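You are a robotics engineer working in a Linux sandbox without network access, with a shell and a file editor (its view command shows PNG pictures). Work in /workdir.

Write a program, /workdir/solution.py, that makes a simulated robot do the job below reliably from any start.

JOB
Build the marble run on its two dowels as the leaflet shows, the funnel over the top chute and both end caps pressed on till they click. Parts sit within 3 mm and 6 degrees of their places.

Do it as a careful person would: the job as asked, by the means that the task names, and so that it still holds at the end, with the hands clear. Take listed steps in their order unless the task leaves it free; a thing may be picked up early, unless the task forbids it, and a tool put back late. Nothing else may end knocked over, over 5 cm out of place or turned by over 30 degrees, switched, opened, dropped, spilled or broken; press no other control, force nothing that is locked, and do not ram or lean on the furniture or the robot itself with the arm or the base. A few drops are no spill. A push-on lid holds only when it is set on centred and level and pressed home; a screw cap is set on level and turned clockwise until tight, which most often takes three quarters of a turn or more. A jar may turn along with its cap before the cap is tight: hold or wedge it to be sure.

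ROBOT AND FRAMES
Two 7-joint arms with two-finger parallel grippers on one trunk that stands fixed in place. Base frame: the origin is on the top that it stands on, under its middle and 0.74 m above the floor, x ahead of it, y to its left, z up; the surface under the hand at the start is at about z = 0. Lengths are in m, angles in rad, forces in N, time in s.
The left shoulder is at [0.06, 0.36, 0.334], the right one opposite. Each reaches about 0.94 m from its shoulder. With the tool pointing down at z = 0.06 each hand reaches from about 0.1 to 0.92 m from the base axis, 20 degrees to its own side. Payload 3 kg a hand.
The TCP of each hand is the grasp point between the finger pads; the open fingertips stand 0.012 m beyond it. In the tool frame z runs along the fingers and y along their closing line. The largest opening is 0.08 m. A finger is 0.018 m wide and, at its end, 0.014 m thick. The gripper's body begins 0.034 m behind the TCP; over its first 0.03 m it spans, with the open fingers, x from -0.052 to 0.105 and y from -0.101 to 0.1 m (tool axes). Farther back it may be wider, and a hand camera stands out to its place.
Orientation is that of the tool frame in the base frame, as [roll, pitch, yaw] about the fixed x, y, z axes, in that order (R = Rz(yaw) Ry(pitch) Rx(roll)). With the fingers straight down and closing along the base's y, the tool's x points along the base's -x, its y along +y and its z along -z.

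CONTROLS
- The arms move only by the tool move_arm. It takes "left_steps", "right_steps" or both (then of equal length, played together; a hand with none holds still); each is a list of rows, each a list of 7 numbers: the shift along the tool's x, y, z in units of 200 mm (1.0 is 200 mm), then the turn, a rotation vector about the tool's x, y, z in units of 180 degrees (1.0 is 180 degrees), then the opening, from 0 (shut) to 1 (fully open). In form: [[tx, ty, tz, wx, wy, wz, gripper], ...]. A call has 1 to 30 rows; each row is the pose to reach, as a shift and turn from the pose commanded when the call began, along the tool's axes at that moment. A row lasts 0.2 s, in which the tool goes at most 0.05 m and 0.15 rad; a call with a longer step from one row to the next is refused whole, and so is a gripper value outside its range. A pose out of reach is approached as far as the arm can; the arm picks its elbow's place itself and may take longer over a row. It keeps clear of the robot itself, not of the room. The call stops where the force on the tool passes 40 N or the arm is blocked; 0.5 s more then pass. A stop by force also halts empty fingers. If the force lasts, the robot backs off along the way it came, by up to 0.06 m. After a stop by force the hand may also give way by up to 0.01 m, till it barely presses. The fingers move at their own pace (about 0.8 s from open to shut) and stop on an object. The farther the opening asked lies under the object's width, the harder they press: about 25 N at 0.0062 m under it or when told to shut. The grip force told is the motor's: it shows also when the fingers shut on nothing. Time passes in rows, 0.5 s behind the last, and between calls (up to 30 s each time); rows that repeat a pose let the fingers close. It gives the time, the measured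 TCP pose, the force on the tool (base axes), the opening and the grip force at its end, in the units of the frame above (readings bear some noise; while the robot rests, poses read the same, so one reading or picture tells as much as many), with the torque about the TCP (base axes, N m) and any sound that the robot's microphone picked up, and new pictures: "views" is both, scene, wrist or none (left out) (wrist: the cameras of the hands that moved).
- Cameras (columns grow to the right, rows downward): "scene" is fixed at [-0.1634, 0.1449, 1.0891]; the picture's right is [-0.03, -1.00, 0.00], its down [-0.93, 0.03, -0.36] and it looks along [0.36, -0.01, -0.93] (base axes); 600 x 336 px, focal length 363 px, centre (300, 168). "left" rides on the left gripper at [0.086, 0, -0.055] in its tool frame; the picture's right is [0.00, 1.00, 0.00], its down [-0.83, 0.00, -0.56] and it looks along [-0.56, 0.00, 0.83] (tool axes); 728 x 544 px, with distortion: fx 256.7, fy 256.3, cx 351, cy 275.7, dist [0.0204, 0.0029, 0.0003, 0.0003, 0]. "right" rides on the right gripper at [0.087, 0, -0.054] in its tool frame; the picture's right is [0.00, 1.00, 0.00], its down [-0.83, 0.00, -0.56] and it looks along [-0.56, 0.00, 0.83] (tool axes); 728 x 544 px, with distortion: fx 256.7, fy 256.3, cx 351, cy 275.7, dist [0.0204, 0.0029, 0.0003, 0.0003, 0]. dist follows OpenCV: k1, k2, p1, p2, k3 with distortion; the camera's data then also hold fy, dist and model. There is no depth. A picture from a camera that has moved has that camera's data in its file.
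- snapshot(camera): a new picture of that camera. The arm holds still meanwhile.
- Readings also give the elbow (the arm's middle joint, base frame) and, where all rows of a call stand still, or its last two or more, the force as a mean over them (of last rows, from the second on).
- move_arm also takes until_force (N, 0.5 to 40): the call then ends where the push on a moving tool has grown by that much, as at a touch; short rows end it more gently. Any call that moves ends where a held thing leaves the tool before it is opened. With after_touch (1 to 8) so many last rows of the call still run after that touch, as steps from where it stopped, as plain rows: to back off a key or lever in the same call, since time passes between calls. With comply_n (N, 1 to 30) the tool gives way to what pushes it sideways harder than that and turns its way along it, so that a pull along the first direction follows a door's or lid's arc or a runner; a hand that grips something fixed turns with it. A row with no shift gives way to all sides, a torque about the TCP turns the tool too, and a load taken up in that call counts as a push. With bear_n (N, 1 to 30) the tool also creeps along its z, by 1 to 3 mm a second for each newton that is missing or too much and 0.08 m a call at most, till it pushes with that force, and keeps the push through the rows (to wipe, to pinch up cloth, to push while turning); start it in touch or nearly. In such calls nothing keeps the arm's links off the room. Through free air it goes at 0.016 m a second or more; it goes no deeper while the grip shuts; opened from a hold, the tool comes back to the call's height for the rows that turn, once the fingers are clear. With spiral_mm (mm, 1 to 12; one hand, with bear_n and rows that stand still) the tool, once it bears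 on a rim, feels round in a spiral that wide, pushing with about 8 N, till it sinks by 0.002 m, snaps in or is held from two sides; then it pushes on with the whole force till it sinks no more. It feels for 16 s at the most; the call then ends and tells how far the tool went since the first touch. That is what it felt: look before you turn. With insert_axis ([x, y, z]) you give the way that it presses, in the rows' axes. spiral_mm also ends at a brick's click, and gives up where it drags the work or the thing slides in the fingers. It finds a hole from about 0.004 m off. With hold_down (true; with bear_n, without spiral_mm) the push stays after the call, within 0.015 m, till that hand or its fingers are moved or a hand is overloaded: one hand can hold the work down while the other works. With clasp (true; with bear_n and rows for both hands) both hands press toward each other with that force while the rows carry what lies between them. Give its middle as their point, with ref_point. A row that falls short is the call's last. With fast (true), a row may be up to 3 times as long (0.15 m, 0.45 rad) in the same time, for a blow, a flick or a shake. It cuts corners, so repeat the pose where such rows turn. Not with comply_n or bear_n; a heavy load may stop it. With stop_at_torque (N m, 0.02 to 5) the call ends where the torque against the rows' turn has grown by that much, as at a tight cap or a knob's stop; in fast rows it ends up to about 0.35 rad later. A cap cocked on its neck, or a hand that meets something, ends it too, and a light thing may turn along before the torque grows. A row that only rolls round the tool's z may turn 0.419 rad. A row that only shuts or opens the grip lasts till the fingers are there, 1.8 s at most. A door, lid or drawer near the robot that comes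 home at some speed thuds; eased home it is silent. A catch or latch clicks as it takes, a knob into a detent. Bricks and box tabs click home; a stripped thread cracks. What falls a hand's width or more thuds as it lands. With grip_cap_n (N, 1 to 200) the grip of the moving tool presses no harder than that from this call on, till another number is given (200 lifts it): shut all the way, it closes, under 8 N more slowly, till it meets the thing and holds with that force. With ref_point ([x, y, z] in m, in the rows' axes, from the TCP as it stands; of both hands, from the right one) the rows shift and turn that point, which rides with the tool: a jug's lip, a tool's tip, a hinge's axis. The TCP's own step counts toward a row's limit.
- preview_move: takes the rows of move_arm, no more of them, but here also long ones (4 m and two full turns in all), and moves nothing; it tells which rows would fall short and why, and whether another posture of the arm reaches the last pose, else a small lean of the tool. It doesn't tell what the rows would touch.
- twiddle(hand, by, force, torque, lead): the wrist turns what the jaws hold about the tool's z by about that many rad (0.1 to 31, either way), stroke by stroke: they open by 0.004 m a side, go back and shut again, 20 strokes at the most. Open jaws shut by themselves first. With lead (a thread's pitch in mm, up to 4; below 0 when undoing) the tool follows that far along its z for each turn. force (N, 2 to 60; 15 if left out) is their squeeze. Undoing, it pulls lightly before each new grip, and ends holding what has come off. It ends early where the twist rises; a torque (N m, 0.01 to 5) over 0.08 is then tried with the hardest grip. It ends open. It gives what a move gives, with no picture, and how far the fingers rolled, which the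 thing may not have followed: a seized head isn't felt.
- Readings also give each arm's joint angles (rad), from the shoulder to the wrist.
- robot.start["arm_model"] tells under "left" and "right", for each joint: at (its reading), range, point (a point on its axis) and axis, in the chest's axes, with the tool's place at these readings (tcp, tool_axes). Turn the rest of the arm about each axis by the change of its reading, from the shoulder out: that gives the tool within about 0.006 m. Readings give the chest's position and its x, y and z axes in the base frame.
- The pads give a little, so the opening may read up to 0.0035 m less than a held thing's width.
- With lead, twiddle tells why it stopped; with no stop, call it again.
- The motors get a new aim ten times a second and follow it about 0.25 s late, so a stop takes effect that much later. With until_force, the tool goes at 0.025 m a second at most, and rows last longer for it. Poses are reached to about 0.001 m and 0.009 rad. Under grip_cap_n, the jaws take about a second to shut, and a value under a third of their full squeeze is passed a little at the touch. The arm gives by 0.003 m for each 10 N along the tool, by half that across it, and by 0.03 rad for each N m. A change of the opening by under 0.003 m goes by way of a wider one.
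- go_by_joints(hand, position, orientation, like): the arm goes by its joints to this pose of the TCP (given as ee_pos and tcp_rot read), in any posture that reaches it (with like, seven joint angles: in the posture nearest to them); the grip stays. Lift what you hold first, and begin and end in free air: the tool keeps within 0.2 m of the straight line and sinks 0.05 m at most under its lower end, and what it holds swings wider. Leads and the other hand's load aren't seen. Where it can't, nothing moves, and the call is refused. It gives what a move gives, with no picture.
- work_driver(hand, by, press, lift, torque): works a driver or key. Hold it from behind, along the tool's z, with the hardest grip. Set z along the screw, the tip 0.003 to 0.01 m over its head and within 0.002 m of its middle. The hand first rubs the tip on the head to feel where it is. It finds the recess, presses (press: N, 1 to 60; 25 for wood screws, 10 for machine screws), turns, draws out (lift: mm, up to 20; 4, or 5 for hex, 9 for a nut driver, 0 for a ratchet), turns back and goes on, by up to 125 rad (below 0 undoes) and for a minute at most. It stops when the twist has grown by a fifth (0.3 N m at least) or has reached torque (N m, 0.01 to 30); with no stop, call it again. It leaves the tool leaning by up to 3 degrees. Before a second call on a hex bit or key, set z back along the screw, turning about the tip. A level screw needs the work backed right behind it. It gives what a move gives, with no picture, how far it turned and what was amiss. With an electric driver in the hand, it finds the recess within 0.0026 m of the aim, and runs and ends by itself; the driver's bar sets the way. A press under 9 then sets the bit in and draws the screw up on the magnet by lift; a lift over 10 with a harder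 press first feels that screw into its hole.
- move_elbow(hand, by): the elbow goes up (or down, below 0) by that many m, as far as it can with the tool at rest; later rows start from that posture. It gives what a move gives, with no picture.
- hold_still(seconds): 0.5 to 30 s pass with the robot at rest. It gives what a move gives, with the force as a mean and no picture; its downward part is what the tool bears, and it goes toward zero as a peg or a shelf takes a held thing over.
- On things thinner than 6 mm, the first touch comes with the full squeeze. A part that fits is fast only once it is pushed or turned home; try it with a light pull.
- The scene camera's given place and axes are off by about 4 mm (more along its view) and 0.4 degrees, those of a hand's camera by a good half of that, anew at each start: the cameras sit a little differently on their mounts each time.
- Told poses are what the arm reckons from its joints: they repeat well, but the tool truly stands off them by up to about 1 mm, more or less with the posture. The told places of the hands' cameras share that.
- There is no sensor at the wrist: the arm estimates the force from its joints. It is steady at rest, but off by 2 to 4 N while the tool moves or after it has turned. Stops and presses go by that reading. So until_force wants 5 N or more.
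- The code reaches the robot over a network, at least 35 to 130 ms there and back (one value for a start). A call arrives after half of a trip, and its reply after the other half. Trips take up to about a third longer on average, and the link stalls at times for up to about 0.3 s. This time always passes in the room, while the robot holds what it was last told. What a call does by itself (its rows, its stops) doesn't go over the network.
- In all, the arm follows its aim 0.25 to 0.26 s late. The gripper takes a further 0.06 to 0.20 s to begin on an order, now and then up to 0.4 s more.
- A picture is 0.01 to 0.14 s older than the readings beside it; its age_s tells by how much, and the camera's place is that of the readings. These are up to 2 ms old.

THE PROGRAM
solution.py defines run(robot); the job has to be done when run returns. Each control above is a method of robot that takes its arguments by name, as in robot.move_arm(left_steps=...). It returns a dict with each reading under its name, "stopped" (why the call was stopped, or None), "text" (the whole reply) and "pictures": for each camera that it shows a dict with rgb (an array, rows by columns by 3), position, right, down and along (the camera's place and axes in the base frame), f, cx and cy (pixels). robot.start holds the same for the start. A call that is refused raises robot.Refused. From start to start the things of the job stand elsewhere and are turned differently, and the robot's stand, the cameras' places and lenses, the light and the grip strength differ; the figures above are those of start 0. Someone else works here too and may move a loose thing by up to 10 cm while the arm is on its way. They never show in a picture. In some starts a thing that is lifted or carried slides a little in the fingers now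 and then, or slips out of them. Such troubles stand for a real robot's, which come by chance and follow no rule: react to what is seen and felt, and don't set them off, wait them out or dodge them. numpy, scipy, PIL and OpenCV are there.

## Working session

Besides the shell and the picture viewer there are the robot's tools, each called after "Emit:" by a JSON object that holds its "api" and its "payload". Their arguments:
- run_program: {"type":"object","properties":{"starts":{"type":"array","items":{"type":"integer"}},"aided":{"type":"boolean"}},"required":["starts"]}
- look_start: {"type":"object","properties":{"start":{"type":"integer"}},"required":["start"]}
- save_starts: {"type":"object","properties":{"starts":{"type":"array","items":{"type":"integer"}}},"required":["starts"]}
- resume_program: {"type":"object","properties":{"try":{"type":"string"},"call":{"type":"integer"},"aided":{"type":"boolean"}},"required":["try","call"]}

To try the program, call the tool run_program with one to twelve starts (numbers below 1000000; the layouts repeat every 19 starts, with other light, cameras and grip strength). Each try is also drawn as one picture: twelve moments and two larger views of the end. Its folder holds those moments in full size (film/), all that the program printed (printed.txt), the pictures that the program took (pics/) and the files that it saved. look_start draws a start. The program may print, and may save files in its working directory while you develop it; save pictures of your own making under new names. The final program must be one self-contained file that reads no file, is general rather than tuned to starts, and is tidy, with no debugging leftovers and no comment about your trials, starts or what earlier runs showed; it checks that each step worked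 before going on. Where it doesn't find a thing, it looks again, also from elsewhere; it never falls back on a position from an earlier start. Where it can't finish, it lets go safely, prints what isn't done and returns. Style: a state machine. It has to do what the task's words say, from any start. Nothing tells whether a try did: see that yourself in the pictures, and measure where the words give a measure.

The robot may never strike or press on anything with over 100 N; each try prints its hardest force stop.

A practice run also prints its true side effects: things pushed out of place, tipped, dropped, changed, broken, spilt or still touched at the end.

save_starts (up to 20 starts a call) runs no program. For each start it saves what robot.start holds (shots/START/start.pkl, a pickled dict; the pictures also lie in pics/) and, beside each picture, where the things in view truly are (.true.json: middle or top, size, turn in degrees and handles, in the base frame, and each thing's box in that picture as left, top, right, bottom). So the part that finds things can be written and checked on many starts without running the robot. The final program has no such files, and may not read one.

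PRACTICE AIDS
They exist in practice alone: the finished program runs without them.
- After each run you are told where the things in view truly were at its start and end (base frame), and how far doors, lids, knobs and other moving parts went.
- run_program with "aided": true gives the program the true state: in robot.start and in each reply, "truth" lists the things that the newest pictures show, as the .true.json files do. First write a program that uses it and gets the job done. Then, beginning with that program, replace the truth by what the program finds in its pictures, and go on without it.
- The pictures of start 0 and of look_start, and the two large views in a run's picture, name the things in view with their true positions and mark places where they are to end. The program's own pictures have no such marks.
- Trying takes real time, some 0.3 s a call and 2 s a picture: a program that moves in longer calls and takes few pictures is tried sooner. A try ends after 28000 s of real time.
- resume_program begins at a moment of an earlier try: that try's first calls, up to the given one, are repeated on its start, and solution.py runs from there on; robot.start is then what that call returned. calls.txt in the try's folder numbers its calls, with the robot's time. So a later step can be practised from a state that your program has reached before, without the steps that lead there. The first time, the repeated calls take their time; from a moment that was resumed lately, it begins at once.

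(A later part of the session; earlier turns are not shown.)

```bash
cd /workdir; ls; ls dev dev/src runs; wc -l dev/src/*.py dev/*.py
```

```text
dev
pics
runs
shots
solution.py
start0
dev:
ba.py
exp_survey.py
fix005.npy
g0.py
g1.py
g2.py
g3.py
g4.py
mini.py
rec.py
src
vw.py

dev/src:
10_base.py
20_arm.py

runs:
002_start3
003_start0
004_start0
005_start0
006_start0
007_start0
008_start19
009_start20
009_start21
009_start22
009_start23
009_start24
009_start25
009_start26
009_start27
009_start28
010_start29
010_start30
010_start31
010_start32
010_start33
010_start34
010_start35
010_start36
010_start37
   78 dev/src/10_base.py
  211 dev/src/20_arm.py
   37 dev/ba.py
   18 dev/exp_survey.py
    6 dev/g0.py
   11 dev/g1.py
   10 dev/g2.py
   24 dev/g3.py
   15 dev/g4.py
   33 dev/mini.py
   30 dev/rec.py
   48 dev/vw.py
  521 total
```

```bash
cd /workdir/dev; cat src/10_base.py src/20_arm.py rec.py exp_survey.py
```

```text
import itertools
from dataclasses import dataclass, field

import cv2
import numpy as np
from scipy import ndimage
from scipy.optimize import least_squares
from scipy.spatial import cKDTree
from scipy.spatial.transform import Rotation

MM = 0.001
DEG = np.pi / 180
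X, Y, Z = np.eye(3)


# ------------------------------------------------------------------ geometry

def turn(rotvec):
    return Rotation.from_rotvec(rotvec).as_matrix()


def rotvec(rotation):
    return Rotation.from_matrix(rotation).as_rotvec()


def norm(v):
    return np.sqrt(np.sum(np.square(v), axis=-1))


def unit(v):
    return v / (norm(v)[..., None] + 1e-12)


def wrap(angle):
    return (angle + np.pi) % (2 * np.pi) - np.pi


def pose(position=(0, 0, 0), rotation=np.eye(3)):
    """A 4 x 4 rigid transform."""
    T = np.eye(4)
    T[:3, :3], T[:3, 3] = rotation, position
    return T


def inverse(T):
    return np.linalg.inv(T)


def apply(T, points):
    return np.asarray(points) @ T[:3, :3].T + T[:3, 3]


def shifted(T, shift):
    return pose(T[:3, 3] + shift, T[:3, :3])


def at_height(T, z):
    return shifted(T, (z - T[2, 3]) * Z)


def tool_down(yaw, pitch=0.0):
    """Fingers down, camera on the side `yaw`; a pitch below 0 raises the camera."""
    return turn(yaw * Z) @ turn(np.pi * X) @ turn(-pitch * Y)


def heading(v):
    return np.arctan2(v[..., 1], v[..., 0])


def box_distance(points, low, high):
    low, high = np.float32(low) * MM, np.float32(high) * MM
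    d = np.maximum(low - points, points - high)
    return norm(np.maximum(d, 0)) + np.minimum(d.max(axis=-1), 0)


def rod_distance(points, a, b, radius):
    t = np.clip((points - a) @ (b - a) / ((b - a) @ (b - a)), 0, 1)
    return norm(points - a - t[:, None] * (b - a)) - radius
# ------------------------------------------------------------------ the arms

FULL_OPENING = 0.08
TRAVEL_Z = 0.33          # TCP height at which hand and load clear everything on the table


class Trouble(Exception):
    """A step did not go as expected."""


class Lost(Trouble):
    """The held part has left the fingers."""


class Chain:
    """Kinematics and shape of one arm; the methods work on stacks of postures."""

    def __init__(self, start, side):
        model = start["arm_model"][side]
        chest = pose(start["chest position"], np.transpose(start["chest axes"]))
        self.at = np.array(model["at"])
        self.low, self.high = np.transpose(model["range"])
        self.points = apply(chest, model["point"])
        self.axes = unit(np.array(model["axis"]) @ chest[:3, :3].T)
        self.tool = chest @ pose(model["tcp"], turn(rotvec(np.transpose(model["tool_axes"]))))
        self.shoulder = self.points[0]
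        self.sense = np.sign(self.axes[0, 2])       # the two arms mirror each other

    def forward(self, q):
        """Tool poses, and each joint's point and axis."""
        R, t = np.tile(np.eye(3), (len(q), 1, 1)), np.zeros((len(q), 3))
        points, axes = [], []
        for i, (point, axis) in enumerate(zip(self.points, self.axes)):
            points.append(R @ point + t)
            axes.append(R @ axis)
            R = R @ turn((q[:, i] - self.at[i])[:, None] * axis)
            t = points[-1] - R @ point
        T = np.tile(np.eye(4), (len(q), 1, 1))
        T[:, :3, :3], T[:, :3, 3] = R, t
        return T @ self.tool, np.stack(points, 1), np.stack(axes, 1)

    def polar(self, T):
        """Bearing and distance from the shoulder, and the wrist's turn within its range."""
        out = T[..., :3, 3] - self.shoulder
        middle = -self.sense * (self.low[6] + self.high[6]) / 2
        twist = heading(T[..., :3, 1]) - np.pi / 2 - heading(out)
        return heading(out), norm(out[..., :2]), wrap(twist - middle) + middle

    def solve(self, T, q=None):
        """Postures for tool poses, with the elbow upright if no first guess is given.

        Also tells which of the poses are in reach."""
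        pull = 0.5 if q is None else 0.0
        if q is None:
            bearing, distance, twist = self.polar(T)
            q = np.tile([0, 0, 0, 2.3, 0, 0.7, 0], (len(T), 1))
            q[:, 0], q[:, 1], q[:, 6] = self.sense * bearing, 2 * (distance - 0.45), -self.sense * twist
        low, high = self.low + 0.03, self.high - 0.03
        low[3] = 0.7
        q = np.clip(q, low, high)
        for round_ in range(22):
            now, points, axes = self.forward(q)
            error = np.hstack([T[:, :3, 3] - now[:, :3, 3],
                               0.3 * rotvec(T[:, :3, :3] @ now[:, :3, :3].transpose(0, 2, 1))])
            J = np.concatenate([np.cross(axes, now[:, None, :3, 3] - points), 0.3 * axes], 2)
            free = np.ones_like(q)
            for _ in range(2):
                wish = -pull * (round_ < 14) * q * free * [0, 0, 1, 0, 0, 0, 0]
                Jf = J * free[..., None]
                rest = error - np.einsum("nij,ni->nj", Jf, wish)
                gain = np.linalg.solve(Jf.transpose(0, 2, 1) @ Jf + 1e-4 * np.eye(6), rest[..., None])
                step = wish + (Jf @ gain)[..., 0]
                free = free * ~((q >= high) & (step > 0) | (q <= low) & (step < 0))
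            q = np.clip(q + step / np.maximum(1, np.abs(step).max(1, keepdims=True) / 0.4), low, high)
        return q, norm(error) < 0.3 * MM

    def hand_distance(self, points, opening):
        """Distances of points (tool frame) from the fingers and from the rest of the hand."""
        folded = np.abs(points)
        folded[:, 1] -= opening / 2
        folded[:, 2] = points[:, 2]
        back = (folded[:, 1] - 14 * MM - 0.2 * (12 * MM - points[:, 2])) * 0.98
        fingers = np.maximum(box_distance(folded, (-10, 0, -40), (10, 26, 12)), back)
        bulge = np.clip(-0.19 * (points[:, 2] + 34 * MM), 0, 32 * MM - 0.12 * np.abs(points[:, 1]) - 20 * MM)
        slimmed = np.c_[folded[:, 0] - np.maximum(bulge, 0), points[:, 1:]]
        mirrored = points * [1, self.sense, 1]
        camera = (points - np.array([92.5, 0, -65]) * MM) @ turn(-34 * DEG * Y)
        body = np.min([box_distance(slimmed, (-40, -103, -126), (20, 103, -34)),
                       box_distance(points, (-53, -16, -81), (-20, 16, -44)),
                       box_distance(mirrored, (-34, -90, -140), (34, 0, -100)),
                       box_distance(camera, (-13, -13, -13), (13, 13, 13)),
                       rod_distance(points, np.array([25, 0, -95]) * MM, np.array([88, 0, -70]) * MM, 5 * MM),
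                       box_distance(np.c_[norm(points[:, :2]), points[:, 2]], (-45, -290), (45, -100))], 0)
        return fingers, body

    def link_distance(self, points, joints, axes):
        """Distances of points (base frame) from the wrist and the forearm in one posture."""
        wrist, across, back = joints[5], self.sense * axes[5], -self.sense * axes[4]
        return np.min([rod_distance(points, wrist - 0.02 * across, wrist + 0.085 * across, 0.056),
                       rod_distance(points, wrist + 0.08 * across, wrist + 0.04 * across + 0.2 * back, 0.048),
                       rod_distance(points, wrist + 0.19 * back, wrist + 0.38 * back, 0.062)], 0)


class Arm:
    """Moves one arm to poses in the base frame and takes its camera's pictures."""

    def __init__(self, robot, side):
        self.robot, self.side = robot, side
        self.chain = Chain(robot.start, side)
        self.reply = robot.start
        self.aim = self.pose
        self.opening = FULL_OPENING
        self.mount = np.eye(4)      # the camera's true pose in its told frame
        self.parked = False

    @property
    def pose(self):
        rotation = Rotation.from_euler("xyz", self.reply[self.side + "_tcp_rot"])
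        return pose(self.reply[self.side + "_ee_pos"], rotation.as_matrix())

    @property
    def joints(self):
        return np.array(self.reply[self.side + "_joint angles"])

    @property
    def width(self):
        return self.reply[self.side + "_gripper_width"]

    def follow(self, path, views="none", **options):
        """Play poses as rows. Tells whether a touch that was asked for ended them early."""
        path = list(path)
        while path:
            batch, path = path[:30], path[30:]
            steps = [inverse(self.aim) @ T for T in batch]
            rows = [np.r_[S[:3, 3] / 0.2, rotvec(S[:3, :3]) / np.pi, self.opening / FULL_OPENING].tolist()
                    for S in steps]
            self.reply = self.robot.move_arm(**{self.side + "_steps": rows},
                                             views="none" if path else views, **options)
            stopped, short = self.reply["stopped"], "out of reach" in self.reply["text"]
            if stopped and "as much as was asked" in stopped:
                line = unit(batch[-1][:3, 3] - self.aim[:3, 3])
                self.aim = shifted(self.aim, line * (line @ (self.pose - self.aim)[:3, 3]))
                return True
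            self.aim = self.pose if stopped or short or "bear_n" in options else batch[-1]
            if stopped or short:
                raise Trouble(stopped or f"the {self.side} hand fell short of its pose")
        return False

    def line(self, goal, step=0.04, start=None):
        """Poses along the straight way to a goal."""
        start = self.aim if start is None else start
        shift, swing = goal[:3, 3] - start[:3, 3], rotvec(goal[:3, :3] @ start[:3, :3].T)
        count = int(max(norm(shift) / step, norm(swing) / 0.13)) + 1
        return [pose(start[:3, 3] + s * shift, turn(s * swing) @ start[:3, :3])
                for s in np.arange(1, count + 1) / count]

    def arc(self, goal):
        """Poses that lead up, round the shoulder at travel height, and down to a goal."""
        top = max(TRAVEL_Z, goal[2, 3])
        ends = []
        for T in (self.aim, goal):
            bearing, distance, twist = self.chain.polar(T)
            lean = rotvec(tool_down(bearing + twist + np.pi).T @ T[:3, :3])
            ends.append(np.r_[bearing, distance, bearing + twist + np.pi, lean])
        change = np.abs(ends[1] - ends[0])
        way = np.hypot(change[0] * max(ends[0][1], ends[1][1]), change[1])
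        path = self.line(at_height(self.aim, top))
        for bearing, distance, yaw, *lean in np.linspace(
                *ends, int(max(way / 0.045, (change[2] + norm(change[3:])) / 0.14)) + 2)[1:]:
            place = self.chain.shoulder[:2] + distance * np.array([np.cos(bearing), np.sin(bearing)])
            path.append(pose([*place, top], tool_down(yaw) @ turn(lean)))
        return path + self.line(goal, start=path[-1])

    def move(self, goal, step=0.04, rest=0, **options):
        return self.follow(self.line(goal, step) + [goal] * rest, **options)

    def grip(self, opening):
        self.opening = min(opening, FULL_OPENING)
        self.follow([self.aim] * 3)

    def look(self, path=()):
        """Follow a path, let the arm settle and take a picture."""
        path = list(path) or [self.aim]
        self.follow(path + path[-1:] * 4, views="wrist")
        picture = self.reply["pictures"].get(self.side) \
            or self.robot.snapshot(camera=self.side)["pictures"][self.side]
        return View(picture, self)

    def set_posture(self, joints):
        """With the tool in free air, swing the elbow back if it has strayed from a posture."""
        if np.abs(self.joints - joints).max() < 0.2:
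            return
        angles = Rotation.from_matrix(self.aim[:3, :3]).as_euler("xyz")
        try:
            self.reply = self.robot.go_by_joints(hand=self.side, position=self.aim[:3, 3].tolist(),
                                                 orientation=angles.tolist(), like=joints.tolist())
        except self.robot.Refused:
            return
        if self.reply["stopped"]:
            self.aim = self.pose
            raise Trouble(self.reply["stopped"])

    def park(self):
        """Swing out sideways, clear of the other arm's work."""
        if not self.parked:
            bearing = -self.chain.sense * 75 * DEG
            place = self.chain.shoulder + 0.36 * np.array([np.cos(bearing), np.sin(bearing), 0])
            goal = at_height(pose(place, tool_down(bearing + np.pi)), TRAVEL_Z)
            self.follow(self.arc(goal))
            self.set_posture(self.chain.solve(goal[None])[0][0])
            self.parked = True


# ---- development recorder
import pickle as _pk, time as _time
class _Rec:
    def __init__(s, r):
        s._r = r; s.start = r.start; s.Refused = r.Refused; s._f = open('log.pkl', 'wb'); s.n = 0
        s._put('start', {}, r.start); s.truth = r.start.get('truth')
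    def _put(s, name, kw, rep):
        d = dict(rep); d['pictures'] = {k: {a: b for a, b in v.items() if a != 'rgb'} for k, v in rep.get('pictures', {}).items()}
        _pk.dump((name, kw, d), s._f); s._f.flush()
    def __getattr__(s, name):
        def call(**kw):
            s.n += 1
            try: rep = getattr(s._r, name)(**kw)
            except s._r.Refused as e:
                s._put(name, kw, {'refused': str(e)}); print(f'  [{s.n}] REFUSED', name, e); raise
            s._put(name, kw, rep); s.truth = rep.get('truth')
            extra = [l for l in rep['text'].split('\n') if not l.startswith(('left_', 'right_', 'chest', 'time_s', 'left joints', 'right joints', 'stops so far', 'every row', 'taken'))]
            if extra: print(f'  [{s.n}]', name, ' | '.join(extra)[:260])
            return rep
        return call
_run = run
def run(robot):
    global REC
    np.set_printoptions(precision=1, suppress=True, linewidth=200)
    REC = _Rec(robot); t = _time.time()
    try: _run(REC)
    finally:
        print('real', round(_time.time() - t), 'cpu', round(_time.process_time())); print(' ' * 2500)

class View:
    def __init__(s,p,a): pass
SURVEY = {"right": [(0.55, -0.22, 200, -20), (0.30, -0.20, 250, -25), (0.38, -0.05, 290, -5), (0.27, 0.02, 180, -25), (0.52, 0.05, 170, -10)],
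          "left": [(0.33, 0.55, 200, -25), (0.55, 0.42, 170, -20), (0.50, 0.18, 120, -10), (0.36, 0.28, 70, -5), (0.30, 0.20, 180, -25)]}
def run(robot):
    np.set_printoptions(precision=2)
    arms={s:Arm(robot,s) for s in ('left','right')}
    for a in arms.values(): a.move(at_height(a.aim,max(TRAVEL_Z,a.aim[2,3])))
    for s,o in (('right','left'),('left','right')):
        arms[o].park(); a=arms[s]; a.parked=False
        print('park',arms[o].joints,arms[o].chain.solve(arms[o].aim[None]),(arms[o].pose-arms[o].aim)[:3,3]*1000)
        for x,y,yaw,pitch in SURVEY[s]:
            T=pose([x,y,TRAVEL_Z],tool_down(yaw*DEG,pitch*DEG))
            path=a.arc(T); q=a.joints[None]
            for P in path: q,_=a.chain.solve(P[None],q)
            a.look(path)
            print(s,a.joints,'sim',q[0],'canon',a.chain.solve(T[None]),(a.pose-T)[:3,3]*1000)
```

```bash
cd /workdir; ls runs/009_start28 runs/009_start28/film runs/009_start28/pics runs/010_start30 runs/010_start30/film runs/010_start30/pics; cat runs/009_start28/calls.txt | cut -c1-250; cat runs/009_start28/printed.txt | cut -c1-300 | head -40; cat runs/010_start30/printed.txt | cut -c1-300| head
```

```text
runs/009_start28:
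calls.txt
film
film.png
log.pkl
pics
printed.txt
solution.py

runs/009_start28/film:
00_0s.png
01_0s.png
02_5s.png
03_5s.png
04_13s.png
05_13s.png
06_22s.png
07_22s.png
08_27s.png
09_27s.png
10_27s.png
11_27s.png

runs/009_start28/pics:
000_left.json
000_left.png
000_right.json
000_right.png
000_scene.json
000_scene.png
006_right.json
006_right.png
007_right.json
007_right.png
009_right.json
009_right.png
010_right.json
010_right.png
012_right.json
012_right.png

runs/010_start30:
calls.txt
film
film.png
log.pkl
pics
printed.txt
solution.py

runs/010_start30/film:
00_0s.png
01_0s.png
02_0s.png
03_0s.png
04_0s.png
05_0s.png
06_2s.png
07_2s.png
08_2s.png
09_2s.png
10_2s.png
11_2s.png

runs/010_start30/pics:
000_left.json
000_left.png
000_right.json
000_right.png
000_scene.json
000_scene.png
1 1.0 s move_arm
2 2.2 s move_arm
3 5.2 s move_arm
4 6.3 s go_by_joints
5 9.5 s move_arm
6 12.8 s move_arm
7 16.2 s move_arm
8 21.6 s move_arm
9 24.8 s move_arm
10 26.7 s move_arm
park [-1.27 -0.59 -0.03  2.64 -0.02  1.09  0.02] (array([[-1.31, -0.59,  0.  ,  2.64,  0.  ,  1.09, -0.  ]]), array([ True])) [ 0.27 -0.66 -0.2 ]
right [ 0.31  0.1  -0.03  1.9  -0.02  1.49 -0.06] sim [ 0.32  0.1  -0.04  1.9  -0.02  1.49 -0.06] canon (array([[ 0.29,  0.1 ,  0.  ,  1.9 , -0.02,  1.49, -0.06]]), array([ True])) [ 0.2 -0.1 -0.3]
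right [ 0.57 -0.57  0.14  2.59 -0.14  1.49 -0.5 ] sim [ 0.56 -0.57  0.15  2.59 -0.14  1.49 -0.51] canon (array([[ 0.72, -0.57,  0.01,  2.59, -0.2 ,  1.51, -0.45]]), array([ True])) [ 0.2  0.  -0.7]
right [ 0.73 -0.28  0.07  2.38 -0.07  1.08 -1.09] sim [ 0.74 -0.28  0.05  2.38 -0.07  1.09 -1.09] canon (array([[ 0.8 , -0.28,  0.  ,  2.38, -0.09,  1.09, -1.08]]), array([ True])) [-0.4  0.  -0.1]
right [ 0.65 -0.19  0.26  2.26  0.39  1.36  0.76] sim [ 0.66 -0.19  0.25  2.26  0.39  1.36  0.76] canon (array([[ 0.92, -0.18, -0.  ,  2.27,  0.35,  1.35,  0.79]]), array([ True])) [ 0.2  0.  -0.1]
right [0.54 0.28 0.17 1.69 0.09 1.29 0.85] sim [0.54 0.28 0.16 1.69 0.09 1.29 0.85] canon (array([[0.69, 0.28, 0.  , 1.69, 0.14, 1.29, 0.82]]), array([ True])) [ 0.4 -0.4 -0.1]
  [10] move_arm stopped in row 7 (right hand): the force on the tool passed its limit at 40 N (the readings are from after the stop); the commanded pose is now the measured one
real 24 cpu 1
                                                                                                                                                                                                                                                                                                            
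Traceback (most recent call last):
  File "solution.py", line 335, in run
    try: _run(REC)
         ~~~~^^^^^
  File "solution.py", line 300, in run
    arms[o].park(); a=arms[s]; a.parked=False
    ~~~~~~~~~~~~^^
  File "solution.py", line 287, in park
    self.follow(self.arc(goal))
    ~~~~~~~~~~~^^^^^^^^^^^^^^^^
  File "solution.py", line 224, in follow
    raise Trouble(stopped or f"the {self.side} hand fell short of its pose")
<run_path>.Trouble: stopped in row 7 (right hand): the force on the tool passed its limit at 40 N (the readings are from after the stop); the commanded pose is now the measured one
  [2] move_arm stopped in row 2 (right hand): the force on the tool passed its limit at 40 N (the readings are from after the stop); the commanded pose is now the measured one
real 1 cpu 0
                                                                                                                                                                                                                                                                                                            
Traceback (most recent call last):
  File "solution.py", line 335, in run
    try: _run(REC)
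```

```bash
cd /workdir/dev; cat vw.py ba.py g0.py; cat /tmp/all.txt | head -60
```

```text
import numpy as np, cv2, pickle
from scipy.spatial.transform import Rotation as Rot
from scipy.optimize import least_squares
np.set_printoptions(precision=2,suppress=True,linewidth=200)
class V:
    def __init__(s,c,fix=np.zeros(6)):
        s.c=c; s.rgb=c['rgb']; R=np.c_[c['right'],c['down'],c['along']]; u,_,vt=np.linalg.svd(R); s.R0=u@vt; s.p0=np.array(c['position'])
        s.K=np.array([[c['f'],0,c['cx']],[0,c.get('fy',c['f']),c['cy']],[0,0,1]]); s.D=np.array(c.get('dist',np.zeros(5)),float); s.set(fix)
    def set(s,fix):
        s.p=s.p0+s.R0@fix[:3]; s.R=s.R0@Rot.from_rotvec(fix[3:6]).as_matrix()
    def proj(s,P):
        q=(np.atleast_2d(P)-s.p)@s.R
        return cv2.projectPoints(q,np.zeros(3),np.zeros(3),s.K,s.D)[0][:,0]
    def norm(s,uv):
        n=cv2.undistortPointsIter(np.asarray(uv,float).reshape(-1,1,2),s.K,s.D,None,None,(3,30,1e-9))[:,0]
        n=np.c_[n,np.ones(len(n))]; return n/np.linalg.norm(n,axis=1)[:,None]
    def ray(s,uv): return s.norm(uv)@s.R.T
def tri(obs):
    A=np.zeros((3,3));b=np.zeros(3)
    for v,uv in obs:
        d=v.ray(uv)[0];M=np.eye(3)-np.outer(d,d);A+=M;b+=M@v.p
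    return np.linalg.solve(A,b)
def crop(v,P,half,out=360,up=(0,0,1)):
    """virtual camera turned toward P"""
    z=P-v.p; dist=np.linalg.norm(z); z=z/dist; x=np.cross(z,up); x/=np.linalg.norm(x); y=np.cross(z,x)
    g=(np.arange(out)+0.5)/out*2-1
    W=P+half*(g[None,:,None]*x+g[:,None,None]*y)
    uv=v.proj(W.reshape(-1,3)).reshape(out,out,2).astype(np.float32)
    im=cv2.remap(v.rgb[:,:,::-1].copy(),uv[...,0],uv[...,1],cv2.INTER_CUBIC)
    def pr(Q):
        q=np.atleast_2d(Q)-v.p; s=dist/(q@z)
        return np.c_[(q@x*s/half+1)/2*out-.5,(q@y*s/half+1)/2*out-.5]
    return im,pr
def ortho(v,o,ex,ey,w,h,res):
    W=o+res*((np.arange(w)-w/2+.5)[None,:,None]*np.array(ex)+(np.arange(h)-h/2+.5)[:,None,None]*np.array(ey))
    uv=v.proj(W.reshape(-1,3)).reshape(h,w,2).astype(np.float32)
    return cv2.remap(v.rgb[:,:,::-1].copy(),uv[...,0],uv[...,1],cv2.INTER_CUBIC)
def grid(ims,n):
    ims=list(ims)
    while len(ims)%n: ims.append(ims[0]*0)
    return np.vstack([np.hstack(ims[k:k+n]) for k in range(0,len(ims),n)])
def dots(im,uv,col=(0,255,0),r=1):
    for u,v in uv:
        if abs(u)<1e4 and abs(v)<1e4: cv2.circle(im,(int(round(u*16)),int(round(v*16))),int(r*12),col,-1,cv2.LINE_AA,4)
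def uncrop(v,P,half,out,uv,up=(0,0,1)):
    z=P-v.p; z=z/np.linalg.norm(z); x=np.cross(z,up); x/=np.linalg.norm(x); y=np.cross(z,x)
    g=(np.array(uv)%out+0.5)/out*2-1
    return v, v.proj(P+half*(g[0]*x+g[1]*y))[0]
from vw import *
import time
out=pickle.load(open('../runs/005_start0/views.pkl','rb'))
vs=[V(r['pictures']['right']) for n,r in out if n!='g']
print([n for n,r in out])
sift=cv2.SIFT_create(1500,contrastThreshold=0.015)
t=time.time()
mask=np.full((544,728),255,np.uint8); mask[470:]=0; mask[:6]=0
mask[325:,:270]=0; mask[325:,430:]=0
F=[]
for v in vs:
    k,d=sift.detectAndCompute(cv2.cvtColor(v.rgb,cv2.COLOR_RGB2GRAY),mask)
    F.append((v.norm(np.array([q.pt for q in k])-0.25),d))
print(time.time()-t,[len(f[0]) for f in F])
bf=cv2.BFMatcher(); M=[]
for i in range(len(vs)):
    for j in range(i):
        for m,n in bf.knnMatch(F[i][1],F[j][1],k=2):
            if m.distance<0.75*n.distance: M.append((i,j,*F[i][0][m.queryIdx],*F[j][0][m.trainIdx]))
M=np.array(M); I=M[:,0].astype(int);J=M[:,1].astype(int)
R0=np.array([v.R0 for v in vs]);P0=np.array([v.p0 for v in vs])
def res(x,sel=slice(None),full=False):
    R=R0@Rot.from_rotvec(x[3:6]).as_matrix();P=P0+R0@x[:3]
    if len(x)>6:
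        e=x[6:].reshape(-1,6); P=P+e[:,:3]; R=Rot.from_rotvec(e[:,3:]).as_matrix()@R
    a=np.einsum('nij,nj->ni',R[I[sel]],M[sel,2:5]);b=np.einsum('nij,nj->ni',R[J[sel]],M[sel,5:8]);t=P[J[sel]]-P[I[sel]]
    ta=np.cross(t,a);tb=np.cross(t,b)
    return 256*np.sum(ta*b,1)/np.sqrt(np.sum(ta**2+tb**2,1))
sel=abs(res(np.zeros(6)))<6; print(len(M),sel.sum())
r=least_squares(res,np.zeros(6),args=(sel,),loss='cauchy',f_scale=0.5,x_scale=1e-3); print(r.x*1000,np.median(abs(r.fun)))
sel=abs(res(r.x))<1.5; print(sel.sum())
sig=np.tile([3e-4]*3+[7e-4]*3,len(vs))
def f(x):
    e=res(x,sel)/0.25
    return np.r_[np.sign(e)*np.sqrt(np.log1p(e*e)),x[6:]/sig]
r2=least_squares(f,np.r_[r.x,sig*0],x_scale=1e-3); print(r2.x[:6]*1000,np.median(abs(res(r2.x,sel))),np.sqrt(np.diag(np.linalg.inv(r2.jac.T@r2.jac)))[:6]*1000); print(r2.x[6:].reshape(-1,6)*1000)
np.save('fix005.npy',r2.x)
from vw import *
out=pickle.load(open('../runs/005_start0/views.pkl','rb'))
x=np.load('fix005.npy')
vs=[V(r['pictures']['right'],x[:6]) for n,r in out]
for v,e in zip(vs,x[6:].reshape(-1,6)):
    v.p=v.p+e[:3]; v.R=Rot.from_rotvec(e[3:]).as_matrix()@v.R
--- 0 [0.3772, 0.4942, 0.2873] [3.142, 0.0, 3.14] [0.4847, 0.0175, 0.3498] [-3.141, 0.0, 3.142] [-0.1634  0.1449  1.0891] [-0.0, -0.0001, 0.3341]
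   catch cup [0.094, -0.013, 0.009] 116.0 0 [0.03, 0.03, 0.018]
   chute rest [0.369, 0.334, 0.022] -83.0 0 [0.13, 0.26, 0.044]
   long spacer [0.587, -0.21, 0.036] -59.0 0 [0.02, 0.02, 0.072]
   long spacer [0.598, -0.151, 0.036] -106.0 0 [0.02, 0.02, 0.072]
   marble chute [0.369, 0.334, 0.034] -173.0 0 [0.246, 0.028, 0.044]
   marble chute [0.375, 0.287, 0.034] -173.0 0 [0.246, 0.028, 0.044]
   marble chute [0.412, 0.471, 0.013] -12.0 7 [0.246, 0.028, 0.044]
   marble funnel [0.246, -0.156, 0.018] -53.0 14 [0.082, 0.052, 0.038]
   marble run base [0.365, 0.095, 0.123] -90.0 0 [0.28, 0.11, 0.246]
   marble run leaflet [0.629, 0.095, 0.133] -90.0 0 [0.42, 0.193, 0.265]
   medium spacer [0.196, 0.07, 0.024] 163.0 0 [0.02, 0.02, 0.048]
   red end cap [0.467, 0.05, 0.007] 144.0 0 [0.028, 0.028, 0.013]
   red end cap [0.477, 0.12, 0.007] 174.0 0 [0.028, 0.028, 0.013]
   short spacer [0.224, 0.147, 0.012] 57.0 0 [0.02, 0.02, 0.024]
   short spacer [0.266, -0.015, 0.012] -46.0 0 [0.02, 0.02, 0.024]
   short spacer [0.502, -0.029, 0.012] 147.0 0 [0.02, 0.02, 0.024]
--- 1 [0.4037, 0.537, 0.2781] [-3.142, 0.0, 3.141] [0.6318, 0.0758, 0.2443] [3.141, 0.0, 3.141] [-0.0948 -0.0062  0.8937] [0.0, -0.0003, 0.3341]
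   catch cup [0.253, 0.066, 0.009] 34.0 0 [0.03, 0.03, 0.018]
   chute rest [0.38, 0.272, 0.022] -90.0 0 [0.13, 0.26, 0.044]
   long spacer [0.341, -0.269, 0.036] 90.0 0 [0.02, 0.02, 0.072]
   long spacer [0.572, -0.194, 0.036] -51.0 0 [0.02, 0.02, 0.072]
   marble chute [0.38, 0.224, 0.034] -180.0 0 [0.246, 0.028, 0.044]
   marble chute [0.38, 0.272, 0.034] -180.0 0 [0.246, 0.028, 0.044]
   marble chute [0.446, 0.381, 0.013] 3.0 7 [0.246, 0.028, 0.044]
   marble funnel [0.222, -0.218, 0.016] -140.0 18 [0.082, 0.052, 0.038]
   marble run base [0.365, 0.045, 0.123] -90.0 0 [0.28, 0.11, 0.246]
   marble run leaflet [0.622, 0.095, 0.133] -90.0 0 [0.42, 0.193, 0.265]
   medium spacer [0.278, -0.101, 0.024] -56.0 0 [0.02, 0.02, 0.048]
   red end cap [0.239, 0.146, 0.007] 159.0 0 [0.028, 0.028, 0.013]
   red end cap [0.461, 0.068, 0.007] 101.0 0 [0.028, 0.028, 0.013]
   short spacer [0.13, -0.098, 0.012] 94.0 0 [0.02, 0.02, 0.024]
   short spacer [0.47, -0.003, 0.012] -109.0 0 [0.02, 0.02, 0.024]
   short spacer [0.561, -0.216, 0.009] 41.0 90 [0.02, 0.02, 0.024]
--- 2 [0.4013, 0.5386, 0.2594] [-3.142, 0.0, -3.142] [0.527, 0.0818, 0.3176] [3.142, 0.0, -3.14] [0.0593 0.1742 1.0229] [-0.0001, -0.0002, 0.3342]
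   catch cup [0.226, 0.089, 0.009] -26.0 0 
   chute rest [0.358, 0.304, 0.022] -74.0 0 
   long spacer [0.287, -0.165, 0.04] 151.0 0 
   long spacer [0.484, -0.076, 0.036] 172.0 0 
   marble chute [0.306, 0.385, 0.017] -6.0 9 
   marble chute [0.358, 0.304, 0.034] -164.0 0 
   marble chute [0.371, 0.258, 0.034] -164.0 0 
   marble funnel [0.129, -0.065, 0.014] -141.0 14 
   marble run base [0.365, 0.045, 0.123] -90.0 0 [0.28, 0.11, 0.246]
   marble run leaflet [0.623, 0.051, 0.133] -91.0 0 
   medium spacer [0.435, -0.129, 0.024] 90.0 0 
   red end cap [0.259, 0.023, 0.007] 60.0 0 
   red end cap [0.469, 0.016, 0.007] -172.0 0 
   short spacer [0.474, 0.166, 0.012] -139.0 0 
   short spacer [0.478, 0.063, 0.012] 104.0 0 
   short spacer [0.486, 0.115, 0.012] -126.0 0 
--- 3 [0.3602, 0.4551, 0.2855] [3.141, 0.0, 3.142] [0.5545, 0.0766, 0.3255] [3.142, 0.0, -3.141] [0.0053 1.1335 0.6189] [0.0001, -0.0, 0.3341]
   catch cup [0.256, 0.334, 0.009] -60.0 0 
   chute rest [0.251, 0.571, 0.022] -89.0 0 
   long spacer [0.468, 0.385, 0.036] 159.0 0 
   long spacer [0.599, 0.092, 0.036] 172.0 0 
   marble chute [0.182, 0.674, 0.016] -161.0 15 
   marble chute [0.251, 0.571, 0.034] -179.0 0 
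   marble chute [0.252, 0.523, 0.034] -179.0 0 
   marble funnel [0.283, 0.096, 0.023] 69.0 0 
```

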